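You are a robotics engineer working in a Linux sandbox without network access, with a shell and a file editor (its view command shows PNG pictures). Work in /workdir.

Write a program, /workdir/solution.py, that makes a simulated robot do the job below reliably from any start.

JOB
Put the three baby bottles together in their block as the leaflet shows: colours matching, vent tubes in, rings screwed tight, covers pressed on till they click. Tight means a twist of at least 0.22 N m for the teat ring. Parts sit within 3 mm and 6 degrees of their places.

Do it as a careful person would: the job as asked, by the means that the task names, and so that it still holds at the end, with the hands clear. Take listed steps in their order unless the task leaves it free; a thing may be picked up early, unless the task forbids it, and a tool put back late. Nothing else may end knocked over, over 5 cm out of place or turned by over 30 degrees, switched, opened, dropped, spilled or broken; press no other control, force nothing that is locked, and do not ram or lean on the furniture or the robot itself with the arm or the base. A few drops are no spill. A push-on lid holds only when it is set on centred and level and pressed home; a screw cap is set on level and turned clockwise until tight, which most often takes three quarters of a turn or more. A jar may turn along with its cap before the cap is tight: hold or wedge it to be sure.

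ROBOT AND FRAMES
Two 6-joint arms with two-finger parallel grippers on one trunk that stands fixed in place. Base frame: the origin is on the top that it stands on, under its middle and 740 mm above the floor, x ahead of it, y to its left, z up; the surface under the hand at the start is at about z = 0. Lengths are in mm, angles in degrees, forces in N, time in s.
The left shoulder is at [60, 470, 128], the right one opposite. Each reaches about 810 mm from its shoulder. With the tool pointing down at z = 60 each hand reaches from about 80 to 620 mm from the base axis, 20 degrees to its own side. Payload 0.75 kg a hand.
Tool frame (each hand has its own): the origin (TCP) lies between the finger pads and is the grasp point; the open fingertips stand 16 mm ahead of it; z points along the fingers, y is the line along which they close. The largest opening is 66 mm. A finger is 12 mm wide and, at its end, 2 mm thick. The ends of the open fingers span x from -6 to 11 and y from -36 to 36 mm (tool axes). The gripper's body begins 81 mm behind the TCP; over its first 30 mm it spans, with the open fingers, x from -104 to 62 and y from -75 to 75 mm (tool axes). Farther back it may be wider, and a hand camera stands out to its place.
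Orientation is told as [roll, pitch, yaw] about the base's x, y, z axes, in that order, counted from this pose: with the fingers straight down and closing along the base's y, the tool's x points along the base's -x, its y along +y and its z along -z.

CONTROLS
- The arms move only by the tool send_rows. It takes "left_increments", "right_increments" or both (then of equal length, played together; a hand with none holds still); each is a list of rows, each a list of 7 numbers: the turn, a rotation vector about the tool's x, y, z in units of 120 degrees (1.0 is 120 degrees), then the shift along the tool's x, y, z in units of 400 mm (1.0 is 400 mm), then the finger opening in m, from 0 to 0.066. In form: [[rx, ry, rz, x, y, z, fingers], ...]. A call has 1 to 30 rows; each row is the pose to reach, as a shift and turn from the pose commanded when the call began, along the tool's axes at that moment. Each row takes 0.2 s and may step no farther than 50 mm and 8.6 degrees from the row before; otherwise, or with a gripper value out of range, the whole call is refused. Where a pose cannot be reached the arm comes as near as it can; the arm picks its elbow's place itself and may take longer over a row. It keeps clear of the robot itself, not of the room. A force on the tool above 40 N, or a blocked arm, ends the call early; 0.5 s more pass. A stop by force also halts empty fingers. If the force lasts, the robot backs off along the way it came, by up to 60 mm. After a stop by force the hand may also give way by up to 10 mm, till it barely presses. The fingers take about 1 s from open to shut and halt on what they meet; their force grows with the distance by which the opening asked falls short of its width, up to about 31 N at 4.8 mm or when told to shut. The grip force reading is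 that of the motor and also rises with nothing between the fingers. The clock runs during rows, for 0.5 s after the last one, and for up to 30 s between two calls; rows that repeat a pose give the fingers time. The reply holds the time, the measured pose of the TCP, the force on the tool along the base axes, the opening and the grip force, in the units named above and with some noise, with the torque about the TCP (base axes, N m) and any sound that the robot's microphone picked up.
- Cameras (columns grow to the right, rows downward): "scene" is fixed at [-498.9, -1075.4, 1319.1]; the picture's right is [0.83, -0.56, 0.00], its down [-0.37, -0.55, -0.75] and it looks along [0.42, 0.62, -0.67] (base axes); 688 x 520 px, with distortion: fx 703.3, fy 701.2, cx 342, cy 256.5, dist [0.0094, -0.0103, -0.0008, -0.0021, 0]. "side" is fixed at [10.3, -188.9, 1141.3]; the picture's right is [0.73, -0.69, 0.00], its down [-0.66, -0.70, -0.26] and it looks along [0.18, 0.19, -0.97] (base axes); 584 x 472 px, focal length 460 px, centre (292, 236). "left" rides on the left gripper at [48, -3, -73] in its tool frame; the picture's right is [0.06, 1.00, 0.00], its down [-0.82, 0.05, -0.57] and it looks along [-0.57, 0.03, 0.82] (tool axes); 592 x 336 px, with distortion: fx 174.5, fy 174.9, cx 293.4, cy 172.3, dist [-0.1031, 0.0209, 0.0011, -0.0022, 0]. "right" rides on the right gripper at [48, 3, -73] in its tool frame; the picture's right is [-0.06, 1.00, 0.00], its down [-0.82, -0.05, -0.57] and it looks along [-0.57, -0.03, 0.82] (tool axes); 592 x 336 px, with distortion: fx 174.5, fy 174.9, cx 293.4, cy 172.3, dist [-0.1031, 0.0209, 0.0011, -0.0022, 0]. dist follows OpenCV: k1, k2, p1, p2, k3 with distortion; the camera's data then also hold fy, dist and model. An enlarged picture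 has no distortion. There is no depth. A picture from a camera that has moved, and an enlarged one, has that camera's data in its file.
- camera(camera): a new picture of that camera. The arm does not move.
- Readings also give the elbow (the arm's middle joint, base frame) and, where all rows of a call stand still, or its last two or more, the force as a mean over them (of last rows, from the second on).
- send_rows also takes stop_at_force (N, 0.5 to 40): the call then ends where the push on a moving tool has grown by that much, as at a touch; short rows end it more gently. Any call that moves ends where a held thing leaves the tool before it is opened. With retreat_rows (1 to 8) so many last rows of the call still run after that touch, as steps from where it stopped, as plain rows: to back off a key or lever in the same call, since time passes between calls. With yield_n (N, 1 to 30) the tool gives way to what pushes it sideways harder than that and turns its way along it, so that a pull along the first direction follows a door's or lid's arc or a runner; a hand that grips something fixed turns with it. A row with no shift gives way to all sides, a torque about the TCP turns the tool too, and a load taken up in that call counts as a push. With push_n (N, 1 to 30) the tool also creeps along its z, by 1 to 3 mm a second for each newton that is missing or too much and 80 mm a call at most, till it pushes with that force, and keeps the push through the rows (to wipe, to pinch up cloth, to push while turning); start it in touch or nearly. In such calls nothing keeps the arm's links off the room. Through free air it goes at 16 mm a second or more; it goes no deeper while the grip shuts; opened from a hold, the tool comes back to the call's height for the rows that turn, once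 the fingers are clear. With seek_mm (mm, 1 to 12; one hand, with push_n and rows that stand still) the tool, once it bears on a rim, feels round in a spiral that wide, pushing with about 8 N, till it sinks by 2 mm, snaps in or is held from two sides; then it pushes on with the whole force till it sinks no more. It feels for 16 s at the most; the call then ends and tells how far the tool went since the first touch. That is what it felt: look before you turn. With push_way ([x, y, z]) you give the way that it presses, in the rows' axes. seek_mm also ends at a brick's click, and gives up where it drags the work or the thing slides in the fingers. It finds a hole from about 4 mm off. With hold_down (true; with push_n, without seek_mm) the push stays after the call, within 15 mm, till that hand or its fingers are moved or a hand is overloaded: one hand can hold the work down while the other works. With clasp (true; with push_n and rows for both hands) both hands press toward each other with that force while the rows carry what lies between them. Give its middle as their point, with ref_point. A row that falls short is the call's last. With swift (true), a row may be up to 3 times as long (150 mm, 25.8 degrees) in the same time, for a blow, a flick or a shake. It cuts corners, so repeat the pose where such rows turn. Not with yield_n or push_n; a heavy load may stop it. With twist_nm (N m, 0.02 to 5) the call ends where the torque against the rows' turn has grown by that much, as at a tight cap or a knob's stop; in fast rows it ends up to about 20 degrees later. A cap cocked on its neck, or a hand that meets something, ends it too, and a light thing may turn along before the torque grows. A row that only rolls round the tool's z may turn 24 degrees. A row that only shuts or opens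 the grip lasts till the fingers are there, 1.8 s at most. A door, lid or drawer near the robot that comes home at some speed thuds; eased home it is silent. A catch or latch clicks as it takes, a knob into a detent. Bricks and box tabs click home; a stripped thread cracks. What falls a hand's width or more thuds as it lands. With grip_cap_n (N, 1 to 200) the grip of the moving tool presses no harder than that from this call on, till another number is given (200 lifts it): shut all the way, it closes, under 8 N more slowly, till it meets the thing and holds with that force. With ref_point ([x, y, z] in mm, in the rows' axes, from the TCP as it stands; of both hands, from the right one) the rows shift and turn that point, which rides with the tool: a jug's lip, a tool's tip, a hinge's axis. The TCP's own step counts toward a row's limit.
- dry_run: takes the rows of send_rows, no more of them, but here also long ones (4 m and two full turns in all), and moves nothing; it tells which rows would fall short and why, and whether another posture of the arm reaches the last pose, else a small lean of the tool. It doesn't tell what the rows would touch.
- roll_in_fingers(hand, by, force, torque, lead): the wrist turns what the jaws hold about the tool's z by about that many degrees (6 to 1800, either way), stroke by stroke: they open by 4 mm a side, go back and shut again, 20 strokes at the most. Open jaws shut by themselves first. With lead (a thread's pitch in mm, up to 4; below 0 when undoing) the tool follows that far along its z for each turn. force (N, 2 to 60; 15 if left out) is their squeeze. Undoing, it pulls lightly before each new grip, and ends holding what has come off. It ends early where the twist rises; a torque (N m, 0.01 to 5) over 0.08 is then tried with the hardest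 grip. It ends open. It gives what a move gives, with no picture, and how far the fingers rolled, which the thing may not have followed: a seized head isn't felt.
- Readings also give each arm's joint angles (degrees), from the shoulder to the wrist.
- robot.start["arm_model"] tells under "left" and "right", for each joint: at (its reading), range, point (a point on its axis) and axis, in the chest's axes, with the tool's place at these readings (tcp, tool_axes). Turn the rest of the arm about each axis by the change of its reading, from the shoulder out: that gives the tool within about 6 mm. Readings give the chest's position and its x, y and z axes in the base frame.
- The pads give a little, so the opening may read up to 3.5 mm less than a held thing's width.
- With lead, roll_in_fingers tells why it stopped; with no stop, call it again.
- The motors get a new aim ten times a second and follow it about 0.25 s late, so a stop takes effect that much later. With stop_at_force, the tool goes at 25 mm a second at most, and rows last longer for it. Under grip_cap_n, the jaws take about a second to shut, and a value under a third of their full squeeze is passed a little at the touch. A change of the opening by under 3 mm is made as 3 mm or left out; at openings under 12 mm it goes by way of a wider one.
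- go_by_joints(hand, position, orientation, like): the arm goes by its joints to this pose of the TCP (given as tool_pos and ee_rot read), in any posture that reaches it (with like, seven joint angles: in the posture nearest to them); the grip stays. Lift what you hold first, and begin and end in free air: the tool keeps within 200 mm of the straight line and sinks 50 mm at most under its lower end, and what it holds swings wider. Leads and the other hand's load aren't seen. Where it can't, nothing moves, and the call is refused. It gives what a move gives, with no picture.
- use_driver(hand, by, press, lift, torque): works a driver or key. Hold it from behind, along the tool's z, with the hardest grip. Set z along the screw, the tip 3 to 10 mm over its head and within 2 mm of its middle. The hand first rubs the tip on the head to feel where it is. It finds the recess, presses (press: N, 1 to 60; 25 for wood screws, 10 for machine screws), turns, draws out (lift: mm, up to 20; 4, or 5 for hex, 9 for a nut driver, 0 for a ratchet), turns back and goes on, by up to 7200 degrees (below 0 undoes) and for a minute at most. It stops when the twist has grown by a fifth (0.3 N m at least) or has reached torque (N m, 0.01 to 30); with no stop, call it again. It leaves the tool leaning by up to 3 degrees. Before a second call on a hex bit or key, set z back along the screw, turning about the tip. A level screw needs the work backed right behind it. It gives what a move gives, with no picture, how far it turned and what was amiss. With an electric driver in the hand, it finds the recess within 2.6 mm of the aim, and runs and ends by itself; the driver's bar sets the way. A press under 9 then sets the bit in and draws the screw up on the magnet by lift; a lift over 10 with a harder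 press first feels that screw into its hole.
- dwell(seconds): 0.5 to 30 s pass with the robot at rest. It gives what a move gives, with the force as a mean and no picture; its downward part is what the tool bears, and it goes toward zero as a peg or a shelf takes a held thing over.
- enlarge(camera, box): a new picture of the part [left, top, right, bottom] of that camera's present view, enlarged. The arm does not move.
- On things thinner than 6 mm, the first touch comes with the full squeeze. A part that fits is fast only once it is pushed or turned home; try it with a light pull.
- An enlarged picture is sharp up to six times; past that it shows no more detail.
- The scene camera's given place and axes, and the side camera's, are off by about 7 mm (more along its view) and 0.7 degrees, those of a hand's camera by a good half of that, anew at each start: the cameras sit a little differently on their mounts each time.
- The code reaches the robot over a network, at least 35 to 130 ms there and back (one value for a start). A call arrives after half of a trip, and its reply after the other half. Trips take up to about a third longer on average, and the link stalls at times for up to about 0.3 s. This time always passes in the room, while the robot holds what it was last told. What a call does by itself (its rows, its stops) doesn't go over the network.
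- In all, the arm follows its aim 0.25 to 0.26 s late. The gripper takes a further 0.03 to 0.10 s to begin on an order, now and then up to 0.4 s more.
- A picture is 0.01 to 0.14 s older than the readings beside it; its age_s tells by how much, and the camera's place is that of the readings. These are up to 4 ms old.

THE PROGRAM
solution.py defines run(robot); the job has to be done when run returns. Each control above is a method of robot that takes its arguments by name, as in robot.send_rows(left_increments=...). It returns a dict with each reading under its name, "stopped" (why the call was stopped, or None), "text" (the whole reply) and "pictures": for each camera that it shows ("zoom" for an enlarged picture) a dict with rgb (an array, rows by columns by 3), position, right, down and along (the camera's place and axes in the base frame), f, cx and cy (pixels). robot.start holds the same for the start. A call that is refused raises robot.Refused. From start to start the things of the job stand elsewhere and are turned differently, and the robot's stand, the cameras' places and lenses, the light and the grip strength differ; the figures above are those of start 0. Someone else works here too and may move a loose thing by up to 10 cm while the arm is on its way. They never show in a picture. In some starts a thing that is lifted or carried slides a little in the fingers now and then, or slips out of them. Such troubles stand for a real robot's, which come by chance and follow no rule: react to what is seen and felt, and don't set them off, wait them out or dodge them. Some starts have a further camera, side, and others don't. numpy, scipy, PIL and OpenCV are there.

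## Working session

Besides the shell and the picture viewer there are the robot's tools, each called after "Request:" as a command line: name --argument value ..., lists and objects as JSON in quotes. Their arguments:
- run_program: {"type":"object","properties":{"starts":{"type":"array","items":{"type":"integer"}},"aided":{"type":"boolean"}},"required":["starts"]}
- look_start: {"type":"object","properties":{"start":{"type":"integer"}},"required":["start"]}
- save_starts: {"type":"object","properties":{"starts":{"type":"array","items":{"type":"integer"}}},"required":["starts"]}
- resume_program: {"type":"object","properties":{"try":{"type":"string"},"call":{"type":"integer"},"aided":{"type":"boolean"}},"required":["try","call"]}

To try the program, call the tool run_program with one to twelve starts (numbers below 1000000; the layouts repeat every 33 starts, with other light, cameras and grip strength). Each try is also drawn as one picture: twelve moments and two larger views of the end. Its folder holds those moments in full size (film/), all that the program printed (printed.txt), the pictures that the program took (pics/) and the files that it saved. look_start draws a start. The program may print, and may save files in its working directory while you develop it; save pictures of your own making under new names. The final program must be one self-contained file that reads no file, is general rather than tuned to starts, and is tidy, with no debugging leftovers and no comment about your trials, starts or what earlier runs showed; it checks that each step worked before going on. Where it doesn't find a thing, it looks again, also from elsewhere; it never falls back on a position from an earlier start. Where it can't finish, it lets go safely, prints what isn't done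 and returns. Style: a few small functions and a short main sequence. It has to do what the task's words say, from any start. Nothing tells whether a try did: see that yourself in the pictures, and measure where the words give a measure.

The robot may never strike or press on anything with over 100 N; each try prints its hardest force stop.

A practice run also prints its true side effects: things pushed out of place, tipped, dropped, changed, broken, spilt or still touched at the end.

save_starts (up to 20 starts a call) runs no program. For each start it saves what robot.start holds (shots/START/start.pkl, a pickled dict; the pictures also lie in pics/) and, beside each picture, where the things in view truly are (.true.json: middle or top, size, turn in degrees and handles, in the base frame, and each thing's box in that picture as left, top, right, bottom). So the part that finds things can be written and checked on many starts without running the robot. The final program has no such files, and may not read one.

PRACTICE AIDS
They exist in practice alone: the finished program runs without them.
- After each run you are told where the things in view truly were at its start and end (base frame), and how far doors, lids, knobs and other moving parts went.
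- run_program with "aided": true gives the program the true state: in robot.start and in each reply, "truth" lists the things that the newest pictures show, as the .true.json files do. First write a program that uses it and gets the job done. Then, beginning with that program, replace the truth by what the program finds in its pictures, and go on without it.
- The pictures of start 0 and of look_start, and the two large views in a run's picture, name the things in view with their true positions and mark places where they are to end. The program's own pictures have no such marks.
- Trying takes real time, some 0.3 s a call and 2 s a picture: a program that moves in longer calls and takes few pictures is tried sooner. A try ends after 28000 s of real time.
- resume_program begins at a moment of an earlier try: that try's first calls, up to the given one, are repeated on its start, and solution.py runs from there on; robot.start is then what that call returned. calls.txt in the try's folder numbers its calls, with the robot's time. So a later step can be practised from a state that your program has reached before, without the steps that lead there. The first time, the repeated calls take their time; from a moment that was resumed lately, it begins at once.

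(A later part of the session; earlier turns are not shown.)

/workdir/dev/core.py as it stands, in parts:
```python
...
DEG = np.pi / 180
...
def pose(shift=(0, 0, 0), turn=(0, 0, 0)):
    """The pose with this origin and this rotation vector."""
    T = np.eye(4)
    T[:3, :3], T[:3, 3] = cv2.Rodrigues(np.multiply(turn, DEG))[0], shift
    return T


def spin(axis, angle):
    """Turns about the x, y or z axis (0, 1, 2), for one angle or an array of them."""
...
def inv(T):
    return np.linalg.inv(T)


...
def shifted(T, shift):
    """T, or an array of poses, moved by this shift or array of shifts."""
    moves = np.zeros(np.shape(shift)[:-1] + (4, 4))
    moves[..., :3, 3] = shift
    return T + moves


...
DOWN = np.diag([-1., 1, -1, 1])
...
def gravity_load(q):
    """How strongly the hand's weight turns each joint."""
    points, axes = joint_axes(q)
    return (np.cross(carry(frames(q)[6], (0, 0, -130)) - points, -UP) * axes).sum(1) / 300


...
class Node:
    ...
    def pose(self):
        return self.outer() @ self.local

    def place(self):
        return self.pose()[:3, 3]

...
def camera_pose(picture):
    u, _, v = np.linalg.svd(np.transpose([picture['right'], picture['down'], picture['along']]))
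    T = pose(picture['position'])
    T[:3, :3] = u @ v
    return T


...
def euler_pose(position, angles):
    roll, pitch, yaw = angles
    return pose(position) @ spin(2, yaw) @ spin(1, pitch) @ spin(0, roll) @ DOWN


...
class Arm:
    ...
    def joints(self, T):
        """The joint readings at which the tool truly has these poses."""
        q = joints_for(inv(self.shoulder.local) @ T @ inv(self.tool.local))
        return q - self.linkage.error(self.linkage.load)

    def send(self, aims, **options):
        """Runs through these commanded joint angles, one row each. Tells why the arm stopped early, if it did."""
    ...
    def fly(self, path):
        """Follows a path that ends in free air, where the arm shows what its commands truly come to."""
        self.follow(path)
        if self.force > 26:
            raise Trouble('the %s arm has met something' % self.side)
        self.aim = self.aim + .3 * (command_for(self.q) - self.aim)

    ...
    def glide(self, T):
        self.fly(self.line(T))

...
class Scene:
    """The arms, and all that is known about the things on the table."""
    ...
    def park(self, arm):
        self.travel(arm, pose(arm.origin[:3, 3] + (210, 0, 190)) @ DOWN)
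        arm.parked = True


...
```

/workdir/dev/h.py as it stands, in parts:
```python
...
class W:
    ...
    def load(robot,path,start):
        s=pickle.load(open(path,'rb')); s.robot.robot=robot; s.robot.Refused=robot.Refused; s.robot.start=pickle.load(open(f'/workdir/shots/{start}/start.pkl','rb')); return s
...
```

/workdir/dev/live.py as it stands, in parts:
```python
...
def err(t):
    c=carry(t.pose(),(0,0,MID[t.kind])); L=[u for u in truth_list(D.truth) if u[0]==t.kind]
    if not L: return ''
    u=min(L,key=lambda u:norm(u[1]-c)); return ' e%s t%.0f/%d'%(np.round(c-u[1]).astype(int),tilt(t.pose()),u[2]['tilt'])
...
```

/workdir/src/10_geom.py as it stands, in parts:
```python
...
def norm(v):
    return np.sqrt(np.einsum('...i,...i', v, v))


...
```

```bash
cd /workdir; cat > dev/t80.py <<'E'
"""motion between a move's reply and the camera reply after it; height change while shutting on a ring"""
import pickle,sys,numpy as np
for run in sys.argv[1:]:
    s,rec,ev=pickle.load(open('/workdir/runs/%s/rec.pkl'%run,'rb')); d=[]; sh=[]
    for i,(nm,k,r) in enumerate(rec[:-1]):
        if nm!='send_rows': continue
        side='left' if 'left_increments' in k else 'right'; p=np.array(r[side+'_tool_pos']); n2,k2,r2=rec[i+1]
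        if n2=='camera': d.append((np.hypot(p[0]-60,abs(p[1]-(470 if side=='left' else -470))),np.linalg.norm(np.array(r2[side+'_tool_pos'])-p),r2['clock']-r['clock']))
        if k2.get('grip_cap_n')==200 and p[2]>125 and side+'_increments' in k2: sh.append('%.0f:%+.1f'%(r2[side+'_finger_gap'],r2[side+'_tool_pos'][2]-p[2]))
    d=np.array(d)
    print(run,' '.join('r%d-%d n%d med%.1f max%.1f |'%(a,b,m.sum(),np.median(d[m,1]),d[m,1].max()) for a,b in((0,350),(350,450),(450,520),(520,800)) for m in [(d[:,0]>a)&(d[:,0]<=b)] if m.any()),'dt %.2f'%np.median(d[:,2])); print('   ',' '.join(sh)[:520])
E
python3 dev/t80.py 056_start681 056_start671 052_start325 045_start84 044_start48 045_start56
```

```text
Traceback (most recent call last):
  File "/workdir/dev/t80.py", line 8, in <module>
    if n2=='camera': d.append((np.hypot(p[0]-60,abs(p[1]-(470 if side=='left' else -470))),np.linalg.norm(np.array(r2[side+'_tool_pos'])-p),r2['clock']-r['clock']))
                                                                                                                   ~~^^^^^^^^^^^^^^^^^^
KeyError: 'left_tool_pos'
```

```bash
cd /workdir; cat > dev/t80.py <<'E'
"""motion between a move's reply and the camera reply after it; height change while shutting on a ring"""
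import pickle,sys,numpy as np
sys.path.insert(0,'/workdir/dev')
from core import *
for run in sys.argv[1:]:
    s,rec,ev=pickle.load(open('/workdir/runs/%s/rec.pkl'%run,'rb')); d=[]; sh=[]
    mount={a:inv(euler_pose(s[a+'_tool_pos'],s[a+'_ee_rot']))@camera_pose(s['pictures'][a]) for a in('left','right')}
    for i,(nm,k,r) in enumerate(rec[:-1]):
        if nm!='send_rows': continue
        side='left' if 'left_increments' in k else 'right'; p=np.array(r[side+'_tool_pos']); n2,k2,r2=rec[i+1]
        if n2=='camera' and k2['camera']==side:
            T=euler_pose(p,r[side+'_ee_rot'])@mount[side]
            d.append((np.hypot(p[0]-60,p[1]-(470 if side=='left' else -470)),norm(camera_pose(r2['pictures'][side])[:3,3]-T[:3,3])))
        if k2.get('grip_cap_n')==200 and p[2]>125 and side+'_increments' in k2: sh.append('%.0f:%+.1f'%(r2[side+'_finger_gap'],r2[side+'_tool_pos'][2]-p[2]))
    d=np.array(d)
    print(run,' '.join('r%d-%d n%d med%.1f max%.1f |'%(a,b,m.sum(),np.median(d[m,1]),d[m,1].max()) for a,b in((0,350),(350,450),(450,520),(520,800)) for m in [(d[:,0]>a)&(d[:,0]<=b)] if m.any())); print('   ',' '.join(sh)[:520])
E
python3 dev/t80.py 056_start681 056_start671 052_start325 045_start84 044_start48 045_start56
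```

```text
056_start681 r0-350 n30 med0.5 max2.7 | r350-450 n17 med0.5 max1.6 | r450-520 n43 med1.4 max2.4 | r520-800 n72 med0.6 max1.7 |
    28:+2.9 30:+0.6 30:+0.7 41:+0.2 40:+0.1 30:+1.7 41:+0.5 40:+0.1 42:+0.3 32:+3.0 41:-0.1 41:+0.2 42:-0.2 40:+1.6 31:+4.8 29:+7.2 29:+0.2 42:+0.1 40:+0.4 40:+2.7 31:-0.1 42:+2.0 42:-0.8 30:+1.6 42:+2.4 29:+4.9 28:+0.3 30:+2.6 30:+5.5 30:+1.6 29:+4.3 27:-0.1 29:+0.4 28:+0.0 42:+5.1 30:+2.4 29:+3.4 42:+0.2 41:+1.1 29:+2.7 29:+4.1 41:+2.7 41:-0.7 32:+0.6 40:+2.5 41:+2.4 30:-0.2 41:+0.3 40:+0.9 32:+1.3 42:+0.4 40:+1.8 32:+2.4 41:+0.8 30:+0.6 47:+0.1 41:+0.3 41:+0.3 42:-0.2 40:-0.1
056_start671 r0-350 n29 med0.7 max3.2 | r350-450 n11 med0.6 max2.6 | r450-520 n60 med1.7 max3.1 | r520-800 n23 med0.5 max2.2 |
    42:+0.2 41:+0.2 42:+0.2 41:+0.2 41:+0.1 41:+0.1 36:+1.4 41:+0.5 41:+0.6 30:+0.2 41:+0.2 41:+0.3 41:+0.2 42:+0.2 42:+0.0 41:+0.2 30:+1.8 42:-0.2 42:+0.0 41:+0.2
052_start325 r0-350 n40 med0.6 max1.9 | r350-450 n19 med1.0 max2.3 | r450-520 n43 med0.9 max2.3 | r520-800 n31 med0.8 max1.6 |
    41:+0.3 29:+2.8 41:+0.3 42:+0.2 42:+0.1 47:+0.2 41:+0.2 41:+0.1 41:+0.7 42:+0.2 42:+0.2 41:+0.2 48:+0.0 41:+0.3 47:+0.1 41:+0.1 42:+0.6 41:+0.1 41:+0.3 41:+0.2 41:+0.1 41:+0.2 47:+0.0 41:+0.2 48:+0.4 47:+0.3 41:-0.1 44:+0.4
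045_start84 r0-350 n49 med1.2 max3.1 | r350-450 n22 med1.4 max2.4 | r450-520 n23 med1.4 max2.4 | r520-800 n32 med0.6 max1.8 |
    32:+0.9 41:+1.3 30:+2.1 41:+0.1 42:+1.2 30:+1.1 30:+0.8 41:+0.4 42:+1.2 48:+0.2 41:+0.1 39:+1.1 47:+0.3 40:-0.1 40:+1.2 40:+0.2 39:+0.1 37:+0.0 44:+0.4 41:+0.1 41:+0.2 41:+0.1 42:+0.2 41:+0.6 41:+0.3 42:+0.2 41:+0.1 41:+0.3 42:+0.3 42:+0.0 41:+1.1 42:+0.0
044_start48 r0-350 n52 med1.2 max3.2 | r350-450 n21 med1.7 max2.7 | r450-520 n25 med1.0 max3.0 | r520-800 n29 med0.9 max2.2 |
    42:+0.1 42:+0.0 41:+0.1 41:+0.2 41:+0.7 49:+0.1 49:+0.1 47:+0.1 41:+0.1 42:+0.0 42:+0.1 42:+0.1 41:+0.0 41:+0.1 42:+0.1 47:+0.1 41:+0.0 41:-0.1 41:+0.1 30:+1.2 42:+0.0 44:+0.4 41:+0.0 42:+0.1
045_start56 r0-350 n42 med0.9 max2.7 | r350-450 n17 med0.7 max2.4 | r450-520 n99 med0.7 max2.1 | r520-800 n23 med1.8 max2.0 |
    30:+2.3 41:+0.8 32:+1.0 41:+0.0 41:+0.4 41:+0.2 42:+0.1 41:+0.7 47:+0.0 41:+0.7 41:+0.4 41:+1.0 28:+2.5 30:+1.6 30:+1.4 42:+1.1 47:+0.2 41:+0.4 44:+0.3 47:+0.5 41:+0.2 41:+0.1 41:+0.3 41:+0.1 41:+0.1 42:+0.2 41:+0.8 44:+0.4 48:+0.1 41:+0.2 47:+0.1 41:+0.2 47:+0.3 41:+0.1
```

```bash
cd /workdir; cat > dev/exp_ring.py <<'E'
import sys; sys.path.insert(0,'/workdir/dev')
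import core
from core import *
np.set_printoptions(precision=1,suppress=True)
def run(robot):
    S=Scene(robot); S.park(S.arms[0]); arm=S.arms[1]; S.park(arm); F0=core.FADE; rng=np.random.default_rng(0)
    for p in ((380,-5,175),(290,5,175),(190,-100,175)):
        h=np.arctan2(p[1]+470,p[0]-60)/DEG; T=pose(p)@spin(2,h)@spin(1,-8)@DOWN
        arm.fly([arm.joints(shifted(T,(-40,-60,60)))]); arm.glide(T); out=[]
        for extra in (0,1,2,4):
            core.FADE=np.r_[F0,np.zeros(extra)]; late=[]; err=[]
            for k in range(6):
                G=shifted(T,(0,0,(3.5,0,-3.5,0,20,0)[k])); arm.glide(G); a=arm.tool.place(); arm.send([arm.aim]*3); b=arm.tool.place(); late.append(b-a); err.append(b-G[:3,3])
            out.append('+%d late z%s xy%.1f err z%s xy%.1f'%(extra,np.array(late)[:,2],norm(np.array(late)[:,:2]).mean(),np.array(err)[:,2],norm(np.array(err)[:,:2]).mean()))
        core.FADE=F0; print(p,'load %.2f'%gravity_load(arm.q)[1]); print('\n'.join(out))
E
printf "import sys\nsys.path.insert(0, '/workdir/dev')\nfrom exp_ring import run  # $(md5sum < dev/exp_ring.py | cut -c1-8)\n" > solution.py
```

```text
(no output)
```

Request:
run_program --starts '[681,671,84]' --aided true

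```text
start 681: the program ran to its end; ended at 328 s after 152 calls; force stops 0; side effects: none; picture: runs/057_start681/film.png
truly, at the start (base frame, mm): bottle block middle [288.0, 8.0, 15.0], turned 170.0 degrees; vented bottle middle [252.0, 495.0, 56.0], turned -87.0 degrees; vent tube middle [323.0, 556.0, 43.0], turned 114.0 degrees; vented bottle middle [225.0, 140.0, 56.0], turned -135.0 degrees; vent tube middle [365.0, 204.0, 43.0], turned 91.0 degrees; vented bottle middle [254.0, 287.0, 56.0], turned -96.0 degrees; vent tube middle [371.0, 314.0, 15.0], turned 93.0 degrees; teat ring middle [163.0, -134.0, 27.0], turned -104.0 degrees; teat cover middle [341.0, 129.0, 25.0], turned -35.0 degrees; teat ring middle [291.0, -295.0, 27.0], turned -98.0 degrees; teat cover middle [370.0, -250.0, 25.0], turned 127.0 degrees; teat ring middle [353.0, -118.0, 27.0], turned -96.0 degrees; teat cover middle [190.0, -329.0, 25.0], turned -165.0 degrees; bottle leaflet middle [610.0, 115.0, 133.0], turned -93.0 degrees; tube stand middle [421.0, 354.0, 42.0], turned -82.0 degrees
truly, at the end (base frame, mm): bottle block middle [288.0, 8.0, 15.0], turned 170.0 degrees; vented bottle middle [252.0, 495.0, 56.0], turned -87.0 degrees; vent tube middle [323.0, 556.0, 43.0], turned 114.0 degrees; vented bottle middle [225.0, 140.0, 56.0], turned -135.0 degrees; vent tube middle [365.0, 204.0, 43.0], turned 91.0 degrees; vented bottle middle [254.0, 287.0, 56.0], turned -96.0 degrees; vent tube middle [371.0, 314.0, 15.0], turned 93.0 degrees; teat ring middle [163.0, -134.0, 27.0], turned -104.0 degrees; teat cover middle [341.0, 129.0, 25.0], turned -35.0 degrees; teat ring middle [291.0, -295.0, 27.0], turned -98.0 degrees; teat cover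 middle [370.0, -250.0, 25.0], turned 127.0 degrees; teat ring middle [353.0, -118.0, 27.0], turned -96.0 degrees; teat cover middle [190.0, -329.0, 25.0], turned -165.0 degrees; tube stand middle [421.0, 354.0, 42.0], turned -82.0 degrees
(380, -5, 175) load 1.82
+0 late z[ 0.1  0.   0.1  0.2 -0.3  0.2] xy0.1 err z[-1.1 -0.5  3.1 -2.2  5.2  0.8] xy0.9
+1 late z[-0.1  0.   0.1 -0.5  0.1 -0.1] xy0.1 err z[ 2.8 -0.3  3.6 -0.5 -2.5  1.4] xy1.1
+2 late z[0.3 0.2 0.1 0.  0.1 0.1] xy0.1 err z[-7.7 -0.9  4.7  1.3 -2.9 -3.3] xy1.0
+4 late z[0.1 0.  0.2 0.2 0.3 0.2] xy0.1 err z[-3.   3.4 -3.3 -0.8  1.8 -1.1] xy0.9
(290, 5, 175) load 1.70
+0 late z[ 0.2  0.1  0.1 -0.5  0.2 -0.2] xy0.0 err z[-1.1  1.9  2.6 -3.2  1.3  1.6] xy1.2
+1 late z[ 0.2  0.   0.2  0.  -0.1  0.2] xy0.1 err z[-1.2  1.5  0.8  2.8  0.8 -1.2] xy1.0
+2 late z[0.  0.  0.1 0.2 0.1 0.3] xy0.1 err z[ 0.3 -0.5  0.1 -2.9 -1.  -0.9] xy1.0
+4 late z[0.2 0.2 0.2 0.3 0.1 0.1] xy0.1 err z[ 1.9  2.2 -0.8 -2.3  0.2 -2.3] xy0.6
(190, -100, 175) load 1.25
+0 late z[0.1 0.  0.  0.1 0.2 0. ] xy0.1 err z[0.  0.2 0.2 0.6 0.6 0.5] xy0.7
+1 late z[ 0.   0.1  0.1  0.1  0.1 -0.1] xy0.1 err z[ 0.3  0.5  1.  -0.6  0.8  1. ] xy0.6
+2 late z[0.2 0.  0.  0.1 0.  0. ] xy0.1 err z[-1.4 -0.4  0.7 -0.6  0.5 -1. ] xy0.7
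+4 late z[0.2 0.1 0.  0.2 0.1 0.1] xy0.1 err z[-0.1 -0.4  0.8  0.3 -0.3  0.3] xy0.7

start 671: the program ran to its end; ended at 337 s after 152 calls; force stops 0; side effects: none; picture: runs/057_start671/film.png
truly, at the start (base frame, mm): bottle block middle [229.0, 33.0, 15.0], turned 30.0 degrees; vented bottle middle [490.0, 306.0, 56.0], turned -81.0 degrees; vent tube middle [275.0, 351.0, 43.0], turned 130.0 degrees; vented bottle middle [268.0, 192.0, 56.0], turned 8.0 degrees; vent tube middle [467.0, 406.0, 43.0], turned -163.0 degrees; vented bottle middle [327.0, 525.0, 56.0], turned 84.0 degrees; vent tube middle [252.0, 435.0, 12.0], turned 5.0 degrees; teat ring middle [261.0, -495.0, 27.0], turned -133.0 degrees; teat cover middle [364.0, -175.0, 25.0], turned 146.0 degrees; teat ring middle [263.0, -175.0, 27.0], turned 164.0 degrees; teat cover middle [148.0, -240.0, 25.0], turned 152.0 degrees; teat ring middle [335.0, -365.0, 27.0], turned 2.0 degrees; teat cover middle [560.0, -359.0, 25.0], turned 26.0 degrees; tube stand middle [405.0, 330.0, 42.0], turned -90.0 degrees; bottle leaflet middle [594.0, -9.0, 133.0], turned -81.0 degrees
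truly, at the end (base frame, mm): bottle block middle [229.0, 33.0, 15.0], turned 30.0 degrees; vented bottle middle [490.0, 306.0, 56.0], turned -81.0 degrees; vent tube middle [275.0, 351.0, 43.0], turned 130.0 degrees; vented bottle middle [268.0, 192.0, 56.0], turned 8.0 degrees; vent tube middle [467.0, 406.0, 43.0], turned -163.0 degrees; vented bottle middle [327.0, 525.0, 56.0], turned 84.0 degrees; vent tube middle [252.0, 435.0, 12.0], turned 5.0 degrees; teat ring middle [261.0, -495.0, 27.0], turned -133.0 degrees; teat cover middle [364.0, -175.0, 25.0], turned 146.0 degrees; teat ring middle [263.0, -175.0, 27.0], turned 164.0 degrees; teat cover middle [148.0, -240.0, 25.0], turned 152.0 degrees; teat ring middle [335.0, -365.0, 27.0], turned 2.0 degrees; teat cover middle [560.0, -359.0, 25.0], turned 26.0 degrees; tube stand middle [405.0, 330.0, 42.0], turned -90.0 degrees; bottle leaflet middle [594.0, -9.0, 133.0], turned -81.0 degrees
(380, -5, 175) load 1.82
+0 late z[0.  0.1 0.2 0.1 0.1 0. ] xy0.1 err z[ 1.8 -5.3 -2.3  2.8  4.4 -3.1] xy1.2
+1 late z[ 0.1 -0.1  0.1  0.2 -0.2  0.2] xy0.1 err z[4.4 1.4 3.5 0.3 0.7 1.2] xy1.1
+2 late z[ 0.2 -0.1  0.1  0.1  0.1  0.2] xy0.1 err z[-2.3  0.4 -2.6 -2.9 -3.9 -2.1] xy1.2
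+4 late z[0.2 0.2 0.2 0.2 0.2 0.1] xy0.1 err z[ 1.4  3.4 -1.1 -4.6  4.9 -0.8] xy1.5
(290, 5, 175) load 1.69
+0 late z[0.1 0.2 0.1 0.2 0.2 0.2] xy0.1 err z[-1.5  1.  -0.9  1.9 -2.5 -3.2] xy0.8
+1 late z[ 0.1 -0.1  0.1 -0.1  0.  -0.1] xy0.1 err z[ 1.8  3.1  0.9  0.3 -2.2  2.4] xy0.9
+2 late z[-0.   0.1 -0.   0.2  0.4  0.2] xy0.1 err z[ 0.9 -3.4 -1.7 -0.2 -0.7 -1.1] xy1.1
+4 late z[0.2 0.1 0.3 0.2 0.1 0.1] xy0.1 err z[ 0.4  0.2 -1.7  1.4 -1.3  4. ] xy0.8
(190, -100, 175) load 1.24
+0 late z[0.1 0.  0.  0.  0.1 0.2] xy0.1 err z[-0.5  1.   0.1  1.2  0.5 -0.3] xy1.0
+1 late z[0.1 0.  0.  0.1 0.  0.1] xy0.1 err z[-1.1  0.5  0.7  0.3  1.4  0.6] xy0.9
+2 late z[ 0.1  0.1  0.2  0.   0.1 -0.1] xy0.1 err z[-1.8 -1.5  0.4  0.8  0.1  0.5] xy0.8
+4 late z[ 0.1  0.  -0.1  0.2  0.   0. ] xy0.1 err z[-0.3 -0.5 -0.1 -0.3  1.  -1.1] xy1.1

start 84: the program ran to its end; ended at 339 s after 152 calls; force stops 0; side effects: none; picture: runs/057_start84/film.png
truly, at the start (base frame, mm): bottle block middle [270.0, 120.0, 15.0], turned -90.0 degrees; vented bottle middle [243.0, 596.0, 56.0], turned 150.0 degrees; vent tube middle [309.0, 469.0, 43.0], turned 119.0 degrees; vented bottle middle [118.0, 144.0, 56.0], turned -98.0 degrees; vent tube middle [410.0, 160.0, 43.0], turned -20.0 degrees; vented bottle middle [405.0, 242.0, 56.0], turned 40.0 degrees; vent tube middle [192.0, 347.0, 12.0], turned -87.0 degrees; teat ring middle [341.0, -107.0, 27.0], turned 117.0 degrees; teat cover middle [481.0, -201.0, 25.0], turned -8.0 degrees; teat ring middle [307.0, -253.0, 27.0], turned -40.0 degrees; teat cover middle [371.0, 56.0, 25.0], turned -159.0 degrees; teat ring middle [217.0, -298.0, 27.0], turned -139.0 degrees; teat cover middle [541.0, -314.0, 25.0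], turned -146.0 degrees; bottle leaflet middle [585.0, 162.0, 133.0], turned -84.0 degrees; tube stand middle [405.0, 430.0, 42.0], turned -90.0 degrees
truly, at the end (base frame, mm): bottle block middle [270.0, 120.0, 15.0], turned -90.0 degrees; vented bottle middle [243.0, 596.0, 56.0], turned 150.0 degrees; vent tube middle [309.0, 469.0, 43.0], turned 119.0 degrees; vented bottle middle [118.0, 144.0, 56.0], turned -98.0 degrees; vent tube middle [410.0, 160.0, 43.0], turned -20.0 degrees; vented bottle middle [405.0, 242.0, 56.0], turned 40.0 degrees; vent tube middle [192.0, 347.0, 12.0], turned -87.0 degrees; teat ring middle [341.0, -107.0, 27.0], turned 117.0 degrees; teat cover middle [481.0, -201.0, 25.0], turned -8.0 degrees; teat ring middle [307.0, -253.0, 27.0], turned -40.0 degrees; teat cover middle [371.0, 56.0, 25.0], turned -159.0 degrees; teat ring middle [217.0, -298.0, 27.0], turned -139.0 degrees; teat cover middle [541.0, -314.0, 25.0], turned -146.0 degrees; tube stand middle [405.0, 430.0, 42.0], turned -90.0 degrees
(380, -5, 175) load 1.82
+0 late z[0.4 0.8 0.5 0.  0.5 0.3] xy0.4 err z[-1.2 -1.4  0.7  3.2 -0.4 -4.1] xy0.8
+1 late z[ 0.1  0.1  0.  -0.4  0.2  0. ] xy0.1 err z[ 3.9  4.6  0.2 -3.7  1.1 -2.1] xy1.2
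+2 late z[0.1 0.1 0.2 0.1 0.3 0.1] xy0.1 err z[-4.8 -1.5  3.6 -0.5 -0.6  1.4] xy0.8
+4 late z[0.  0.2 0.4 0.1 0.  0.1] xy0.1 err z[-1.2  1.1 -1.9 -0.5  6.7 -2.7] xy1.0
(290, 5, 175) load 1.70
+0 late z[0.1 0.5 0.  0.1 0.1 0.1] xy0.1 err z[-1.4 -1.9  1.4 -1.8  0.4  0. ] xy1.4
+1 late z[0.1 0.1 0.  0.1 0.2 0.1] xy0.1 err z[ 2.1  2.2 -1.4  3.5 -1.   0.7] xy1.5
+2 late z[0.  0.2 0.1 0.2 0.  0.2] xy0.1 err z[ 1.8 -2.  -2.2  1.  -1.6 -1.9] xy1.0
+4 late z[0.  0.2 0.1 0.2 0.2 0. ] xy0.1 err z[ 2.  -0.6  1.4  0.3  1.7  0.2] xy1.5
(190, -100, 175) load 1.25
+0 late z[ 0.2 -0.1  0.2  0.   0.1 -0.1] xy0.1 err z[-1.9  0.2 -0.5 -0.7  1.3  1.3] xy1.0
+1 late z[-0.1  0.1  0.2  0.1  0.   0. ] xy0.1 err z[ 0.7 -0.3 -0.9  0.1  0.9  0.3] xy0.9
+2 late z[0.1 0.  0.  0.1 0.1 0. ] xy0.1 err z[ 0.3  1.1 -0.5 -0.3 -1.4  0.3] xy0.8
+4 late z[0.2 0.  0.1 0.  0.2 0. ] xy0.1 err z[ 1.3  0.4 -0.3  0.2  0.4 -1. ] xy1.2
```

```bash
cd /workdir; ls; ls keep; wc -l src/*.py; cat solution.py | head -20
```

```text
__pycache__
build.sh
dev
keep
lg.sh
mk.sh
old021
pics
runs
shots
solution.py
src
start0
v
v1.py
v2.py
v3.py
v4.py
v5.py
  291 src/10_geom.py
  321 src/20_vision.py
  146 src/30_arm.py
  188 src/40_plan.py
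   99 src/45_search.py
  270 src/50_scene.py
  384 src/60_skills.py
   85 src/70_main.py
 1784 total
import sys
sys.path.insert(0, '/workdir/dev')
from exp_ring import run  # 1874b832
```

```bash
cd /workdir; cat src/60_skills.py
```

```text
# ---------------------------------------------------------------- picking and placing

class Hold:
    """A way to hold a part: the fingertips' height on it, its width there, the opening before and the squeeze."""

    def __init__(self, tips, width, opening, squeeze, leans=range(-60, 61, 10)):
        self.width, self.opening, self.squeeze = width, opening, squeeze
        self.grips = np.array([grip(tips, lean) for lean in leans])


ACROSS, UPSIDE_DOWN = (-110, -90, -70, 70, 90, 110), (-150, -135, -120, 120, 135, 150)
HOLDS = dict(bottle=[Hold(96, 37, 58, 200, range(-30, 61, 10))],
             tube=[Hold(77.5, 14, 27, 18)] + [Hold(z, 7.6, 24, 18, ACROSS) for z in (12, 30, 48)],
             ring=[Hold(4, 49.5, 66, 200), Hold(6, 49.5, 66, 200, (-110, -90, 90, 110))],
             cover=[Hold(14, 48, 66, 16), Hold(18, 48, 66, 16, UPSIDE_DOWN)])
# How a part goes onto its seat: the seat's height in the holder, the height on the part of what has to line up,
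# the heights over the seat at which the hand pauses to look, and the steps down: each with the height that
# is aimed at and the height above which a rim has stopped the part.
SEATS = dict(bottle=(8, 0, (50, 28), [(18.5, 20.5), (13.5, 15.3), (-1.5, 5)]),
             tube=(41.5, 70.5, (90, 2.2), []),
             ring=(105.5, 0, (45, 15), [(5.7, 7.6), (1.2, 3.3), (-1.5, 3.3)]),
             cover=(11, 0, (60, 14), [(2, 5), (-1, 5)]))
ON_TABLE = (50, 9), [(-2, np.inf)]
NEARBY = np.mgrid[-5:5.1:.5, -5:5.1:.5, :1].reshape(3, -1).T
PEEKS = np.vstack([0 * UP] + [circle(radius, z, 8) for radius in (35, 60) for z in (0, 25)])


def sight(scene, arm, thing):
    """Looks at a thing that the hand works on, and makes sure that it shows."""
    scene.look(arm)
    if not thing.seen:
        scene.doubt(thing)
        raise Trouble('a %s is not where it was' % thing.kind)


def check_load(scene, arm):
    """Makes sure that the held part is still there, and sees how it sits in the fingers."""
    if arm.gap < 3:
        raise Trouble('a %s has slipped' % arm.held.kind)
    scene.shake(arm.held, .3)
    return scene.look(arm)


def near(arm, T):
    off = step_between(arm.tool.pose(), T)
    return norm(off[:3]) < 7 and norm(off[3:]) < 2.5


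def reach_for(scene, arm, thing, tool, opening):
    """Brings the open fingers round a thing, to a tool pose that keeps to it as its estimate improves."""
    before = thing.pose()
    target = lambda back: like(before, thing.pose()) @ inv(before) @ tool @ pose(-back * UP)
    arm.opening = opening
    scene.go(arm, target(HOVER))
    sight(scene, arm, thing)
    if not near(arm, target(HOVER)):
        arm.glide(target(HOVER))
        sight(scene, arm, thing)
    others = scene.obstacles(thing)
    if clearance(arm, arm.joints(np.array([target(back) for back in (30, 12, 0)])), others, opening)[0].min() < 0:
        raise Trouble('a %s is hemmed in' % thing.kind)
    arm.glide(target(22))
    sight(scene, arm, thing)
    arm.home_in(target(0), PINCH, 2.2)


def pick(scene, arm, thing, hold, tool, lift):
    reach_for(scene, arm, thing, tool, hold.opening)
    thing.handled = True
    arm.shut(hold.squeeze)
    if not hold.width - 4.5 < arm.gap < hold.width + 2.5:
        scene.shake(thing, 2)
        scene.doubt(thing)
        raise Trouble('the fingers missed a %s' % thing.kind)
    scene.grasp(arm, thing)
    arm.heard = ''
    arm.glide(shifted(arm.tool.pose(), lift))
    check_load(scene, arm)


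def peek(scene, arm, view, holder, spot):
    """Looks at a spot on the holder, from a little aside if the load hides it in this view."""
    load, now = arm.held, arm.tool.pose()
    rims = circle(27, 0, 16) + spot - PEEKS[:, None]
    shown = [sample(view.open, view.project(rim)) * ~blocks_view(load.kind, load.pose(), rim, view.eye) for rim in rims]
    q = arm.joints(shifted(now, [PEEKS / 2, PEEKS]))
    room = clearance(arm, q, scene.obstacles(), arm.gap, load)[0].min(0)
    best = np.argmin(strain(q[1]) + crowding(room) + norm(PEEKS) / 40 - 10 * np.mean(shown, 1))
    if best:
        arm.glide(shifted(now, PEEKS[best]))
    for thing in scene.things:
        if holder in (thing, thing.parent) and thing.kind != 'bottle':
            scene.shake(thing, 6 if thing.kind == 'tube' else 1.5)
    check_load(scene, arm)
    if scene.block.shown > .18 and not (holder.seen or scene.block.seen):
        sight(scene, arm, scene.block)


def hop(arm, T, point, height):
    """Lifts the load a little, and lowers it slowly to this height over a tool pose."""
    levels = np.r_[np.arange(arm.miss(T, point)[2] + 1.9, height, -2.5), height]
    path = [shifted(arm.tool.pose(), 1.9 * UP)] * 2 + [shifted(T, z * UP) for z in (levels[0], *levels)]
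    arm.follow(arm.joints(np.array(path)), True)


def feel_down(scene, arm, T, point, steps, lead):
    """Lowers the load to a tool pose in steps. Where a rim stops it, it hops on to where the seat most likely is."""
    odds, drift = bell(norm(NEARBY), 1.8), 0 * UP
    for height, limit in steps:
        for _ in range(arm.held.patience):
            aside = NEARBY[np.argmax(odds)] + lead
            hop(arm, shifted(T, aside - drift), point, height)
            landed, above = arm.miss(T, point) * LEVEL, arm.miss(T, point)[2]
            drift += .25 * (landed - aside)
            apart = norm(NEARBY + lead - landed)
            if above < limit:
                break
            odds *= 1 - .8 * bell(apart, 1.2)
            check_level(scene, arm)
        else:
            arm.held.patience += 4
            raise Trouble('a %s does not go onto its seat' % arm.held.kind)
        odds, lead = odds * bell(apart, 2.5), 0 * UP


def check_level(scene, arm):
    check_load(scene, arm)
    if tilt(arm.held.pose()) > 5.5:
        raise Trouble('a %s has tipped in the fingers' % arm.held.kind)


def flange_lead(scene, holder):
    """The shift that centres a ring over the flange of a tube that lies askew on the neck of this bottle."""
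    offsets = [(carry(tube.pose(), 70.5 * UP) - carry(holder.pose(), 112 * UP)) * LEVEL
               for tube in scene.parts('tube') if holder and tube.parent is holder]
    return sum((offset * ramp(norm(offset), 0, 2.5) for offset in offsets), 0 * UP)


def put(scene, arm, holder, seat, tool):
    """Sets the held part down on a seat in the holder's frame, or on the table, and lets go."""
    thing = arm.held
    mate, (high, low), steps = SEATS[thing.kind][1:] if holder else (MIDDLE[thing.kind], *ON_TABLE)
    goal = lambda: holder.pose() @ seat if holder else seat
    target = lambda height: shifted(like(thing.pose(), goal()) @ inv(thing.local), height * UP)
    point = lambda: carry(thing.local, mate * UP)
    scene.go(arm, shifted(tool, high * UP))
    view = check_load(scene, arm)
    if holder:
        peek(scene, arm, view, holder, carry(goal(), mate * UP))
    if tilt(inv(tool) @ target(0)) > 14:
        raise Trouble('a %s has turned in the fingers' % thing.kind)
    if not near(arm, target(high)):
        arm.glide(target(high))
    arm.glide(target(low))
    check_load(scene, arm)
    arm.home_in(target(low), point(), 1.5 if steps else 1.1)
    feel_down(scene, arm, target(0), point(), steps, flange_lead(scene, holder))
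    if holder and steps:
        check_level(scene, arm)
    let_go(scene, arm, holder)
    sight(scene, arm, thing)


def let_go(scene, arm, holder=None):
    """Opens the fingers and draws them back."""
    if arm.held:
        scene.release(arm, holder)
    arm.open_to(min(arm.gap + 16, OPEN))
    arm.glide(arm.tool.pose() @ pose(-HOVER * UP))


class Errand:
    """Taking one part to a seat: in one grasp, or else with a stop on the table."""
    STOPOVER = 9

    def __init__(self, scene, thing, holder):
        self.scene, self.thing, self.holder = scene, thing, holder
        x = scene.pocket(thing.colour) if holder is scene.block else 0
        self.seat, self.holds = pose((x, 0, SEATS[thing.kind][0])), HOLDS[thing.kind]
        self.goal, self.obstacles = holder.pose() @ self.seat, scene.obstacles(thing)
        self.rise = SEATS[thing.kind][2][0] * UP
        self.lift = self.rise if thing.parent else way_out(thing.kind, thing.pose(), self.obstacles)

    def costs(self, T, lift):
        """The cost of meeting the part at T, for each arm and grip."""
        return np.array([np.concatenate([visits(arm, T, hold.grips, lift, hold.opening, self.obstacles)[0].min(1)
                                         for hold in self.holds]) for arm in self.scene.arms])

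    def first(self):
        return self.costs(self.thing.pose(), self.lift)

    def last(self):
        return self.costs(self.goal, self.rise)

    def on_table(self, lean):
        """Poses of the part at this tilt on free spots of the table."""
        rests = spin(2, np.arange(0, 360, 60 if lean else 360)) @ resting(self.thing.kind, lean)
        return [shifted(rest, spot) for spot in free_spots(self.obstacles, 6 if lean else 12) for rest in rests]

    def stopovers(self):
        """Poses on the table: each with the costs of meeting the part there and of taking it on from there."""
        kind, lean = self.thing.kind, tilt(self.thing.pose())
        poses = self.on_table(RESTS[kind][1]) if kind == 'tube' or lean > 45 else []
        poses += self.on_table(0) if kind != 'tube' and lean < 140 else []
        there = [self.costs(T, ON_TABLE[0][0] * UP) for T in poses]
        return [(T, costs, (costs + self.last).min() + self.STOPOVER) for T, costs in zip(poses, there)]

    def fetch(self):
        """Picks the part up with the arm and grasp that make the whole errand easiest, and returns that arm."""
        total = self.first + self.last
        if total.min() > self.first.min() + self.last.min() + self.STOPOVER:
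            total = np.min([total] + [self.first + costs + rest for _, costs, rest in self.stopovers], 0)
        total = np.minimum(total, self.first + 99)
        if not np.isfinite(total.min()):
            self.scene.doubt(self.thing)
            raise Trouble('a %s cannot be grasped' % self.thing.kind)
        side, index = np.unravel_index(np.argmin(total), total.shape)
        arm, (hold, chosen) = self.scene.arms[side], [(hold, g) for hold in self.holds for g in hold.grips][index]
        costs, tools = visits(arm, self.thing.pose(), chosen[None], self.lift, hold.opening, self.obstacles)
        self.thing.holder, self.thing.seat = self.holder, self.seat
        pick(self.scene, arm, self.thing, hold, tools[0, np.argmin(costs)], self.lift)
        return arm

    def deliver(self, arm, aside=False):
        """Puts the held part on its seat if this grasp allows it, else aside on the table."""
        def option(holder, seat, T, lift, rest):
            costs, tools = visits(arm, T, inv(self.thing.local)[None], lift, arm.gap + 16, self.obstacles)
            costs = costs[0] + (np.nan_to_num(arm.joints(tools[0])[:, 5] - arm.q[5]) / 200) ** 2
            return costs.min() + rest, holder, seat, tools[0, np.argmin(costs)]

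        options = [option(self.holder, self.seat, self.goal, self.rise, np.inf if aside else 0)]
        if options[0][0] > 2 * self.STOPOVER:
            options += [option(None, T, T, ON_TABLE[0][0] * UP, min(rest, 99)) for T, _, rest in self.stopovers]
        for lean in (60, 40, 20, 0):
            if not np.isfinite([option[0] for option in options]).any():
                options += [option(None, T, T, ON_TABLE[0][0] * UP, 0) for T in self.on_table(lean)]
        cost, *where = min(options, key=lambda option: option[0])
        if not np.isfinite(cost):
            raise Trouble('there is nowhere to put a %s' % self.thing.kind)
        put(self.scene, arm, *where)

    def done(self):
        """Whether the part sits squarely on its seat."""
        thing, mate = self.thing, SEATS[self.thing.kind][1] * UP
        if thing.parent is not self.holder or thing.turned:
            return thing.parent is self.holder
        off = inv(self.seat) @ thing.local
        if (carry(off, mate) - mate)[2] > (6.5 if thing.kind == 'ring' else 4.5) or tilt(off) > 5:
            return False
        if thing.kind in ('bottle', 'tube'):
            self.scene.settle(thing, self.seat, .6 if thing.kind == 'bottle' else 20)
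        return norm((thing.local - self.seat)[:2, 3]) < (3.2 if thing.kind == 'tube' else 4)


def install(scene, thing, holder):
    """Takes a part to its seat on the holder."""
    for _ in range(4):
        errand = Errand(scene, thing, holder)
        if errand.done():
            return
        errand.deliver(next((arm for arm in scene.arms if arm.held is thing), None) or errand.fetch())
    raise Trouble('a %s does not sit right' % thing.kind)


# ---------------------------------------------------------------- screwing and pressing

TIGHT_HEIGHT, FULL_TURN, SEATED_TWIST = 100.5, 640, .2
# The strokes that tighten a ring: the twist (N m) that ends each, and the push aside (N) that wedges the bottle.
# The twist starts well above the 0.22 N m of a tight ring, and comes down as long as the bottle turns along.
FIRM_STROKES = [(.4, 0), (.4, 8), (.4, -8), (.33, 8), (.33, -8), (.26, 8), (.26, -8), (.26, 0), (.26, 8), (.26, -8)]


def check_square(thing):
    if thing.perched() and tilt(thing.local) > 8:
        raise Trouble('a %s sits askew' % thing.kind)


def stroke_for(scene, ring):
    """The arm, grip, first tool pose and angle of the longest clockwise stroke on a ring."""
    options = []
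    for arm, lean in itertools.product(scene.arms, (0, -8, 8, -16, 16, -26, 26)):
        held = grip(14.5, lean, (.5, 0, 13))
        costs, tools = (a[0, ::-1] for a in visits(arm, aligned(ring.pose(), UP), held[None], 0 * UP, 58,
                                                   scene.obstacles(ring)))
        q = arm.joints(tools)
        onward = (costs < 30) & np.roll(costs < 30, -1) & (np.abs(np.roll(q, -1, 0) - q).max(1) < 30)
        steps = [np.argmin(np.r_[np.roll(onward, -i), False]) for i in range(len(q))]
        first = np.argmax(steps)
        if steps[first] >= 4:
            merit = min(steps[first], 20) - abs(lean) - np.median(np.roll(costs, -first)[:steps[first]])
            options.append((merit - arm.parked, arm, held, tools[first], 10 * steps[first]))
    if not options:
        raise Trouble('a ring is out of reach')
    return max(options, key=lambda option: option[0])[1:]


def swing(T, held, angle, pace):
    """Tool poses that turn clockwise from T about the axis of what the tool grips."""
    return T @ inv(held) @ spin(2, -np.linspace(0, angle, int(angle / pace) + 2)) @ held


def grip_ledge(arm):
    """Shuts the fingers on the narrow upper part of a ring, so that their tips stand just over its wide part."""
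    for _ in range(5):
        arm.shut(200)
        if 39.5 < arm.gap < 43.4:
            return
        T = shifted(arm.tool.pose(), (3.5 if arm.gap > 42 else -3.5) * UP)
        arm.open_to(58)
        arm.glide(T)
    raise Trouble('the fingers missed a ring')


def stroke(scene, arm, ring, held, stance, angle, twist=None, aside=0):
    """Turns a ring once, pushing its bottle into the pocket, then goes back and centres the hand on it anew.

    The stance is the stroke's first tool pose, about the ring's place. Tells whether the ring resisted the twist.
    """
    force, pace = (34, 2) if twist else (18, 7)
    grip_ledge(arm)
    arm.press(force)
    path = joints_for(swing(frames(arm.q)[6], held, angle, pace))
    if aside:
        arm.press(force, path[:1], aside)
    stopped = arm.press(force, path, aside, **(dict(twist_nm=twist) if twist else {}))
    arm.press(0)
    arm.open_to(58)
    arm.fly(arm.joints(swing(shifted(stance, ring.place()), held, 0 if stopped and twist else angle, 20)[::-1]))
    scene.expect(ring, ring.parent, ring.local, [1.5, 1.5, 2, 1.5, 1.5, 1])
    sight(scene, arm, ring)
    arm.home_in(shifted(stance, ring.place()), PINCH, 1.3)
    return 'torque' in (stopped or '')


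def screw(scene, ring):
    """Turns a ring down its thread, and on till it has twice withstood more than the twist of a tight one."""
    if not ring.turned:
        scene.settle(ring, ring.seat, 1)
    arm, held, tool, span = stroke_for(scene, ring)
    turn = functools.partial(stroke, scene, arm, ring, held, shifted(tool, -ring.place()))
    reach_for(scene, arm, ring, tool, 58)
    check_square(ring)
    while ring.turned < FULL_TURN:
        angle = min(span, FULL_TURN - ring.turned)
        ring.turned += angle
        turn(angle)
    for _ in range(10):
        if turn(min(span, 50), SEATED_TWIST):
            break
    withstood = 0
    for twist, aside in FIRM_STROKES:
        withstood += withstood < 2 and turn(36, twist, aside)
    scene.expect(ring, ring.parent, like(ring.local, pose(TIGHT_HEIGHT * UP)), [.7, .7, 2.5, 2, 2, 1])
    let_go(scene, arm)
    sight(scene, arm, ring)
    if withstood < 2 or ring.local[2, 3] > TIGHT_HEIGHT + 4 or tilt(ring.local) > 5:
        raise Trouble('a ring is not tight')
    scene.settle(ring, pose(TIGHT_HEIGHT * UP), .4)


def click_on(scene, cover):
    """Presses on a cover with the shut fingertips, harder and harder, till it clicks."""
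    grips = np.array([grip(53, lean, (3.2, 0, FINGERTIP)) for lean in range(-30, 31, 10)])
    options = [(*visits(arm, cover.pose(), grips, 0 * UP, 0, scene.obstacles(cover)), arm) for arm in scene.arms]
    costs, tools, arm = min(options, key=lambda option: option[0].min() + 2 * option[2].parked)
    clicked = lambda: any('snap' in each.heard for each in scene.arms)
    reach_for(scene, arm, cover, tools[np.unravel_index(np.argmin(costs), costs.shape)], 0)
    check_square(cover)
    arm.follow(arm.line(shifted(arm.tool.pose(), -10 * UP), 2.5), True)
    for force in (16, 25, 34):
        if not clicked():
            arm.press(force)
    arm.press(0)
    let_go(scene, arm)
    scene.shake(cover, 1)
    sight(scene, arm, cover)
    if not clicked():
        raise Trouble('a cover does not click on')
    scene.settle(cover, cover.seat, .4)
```

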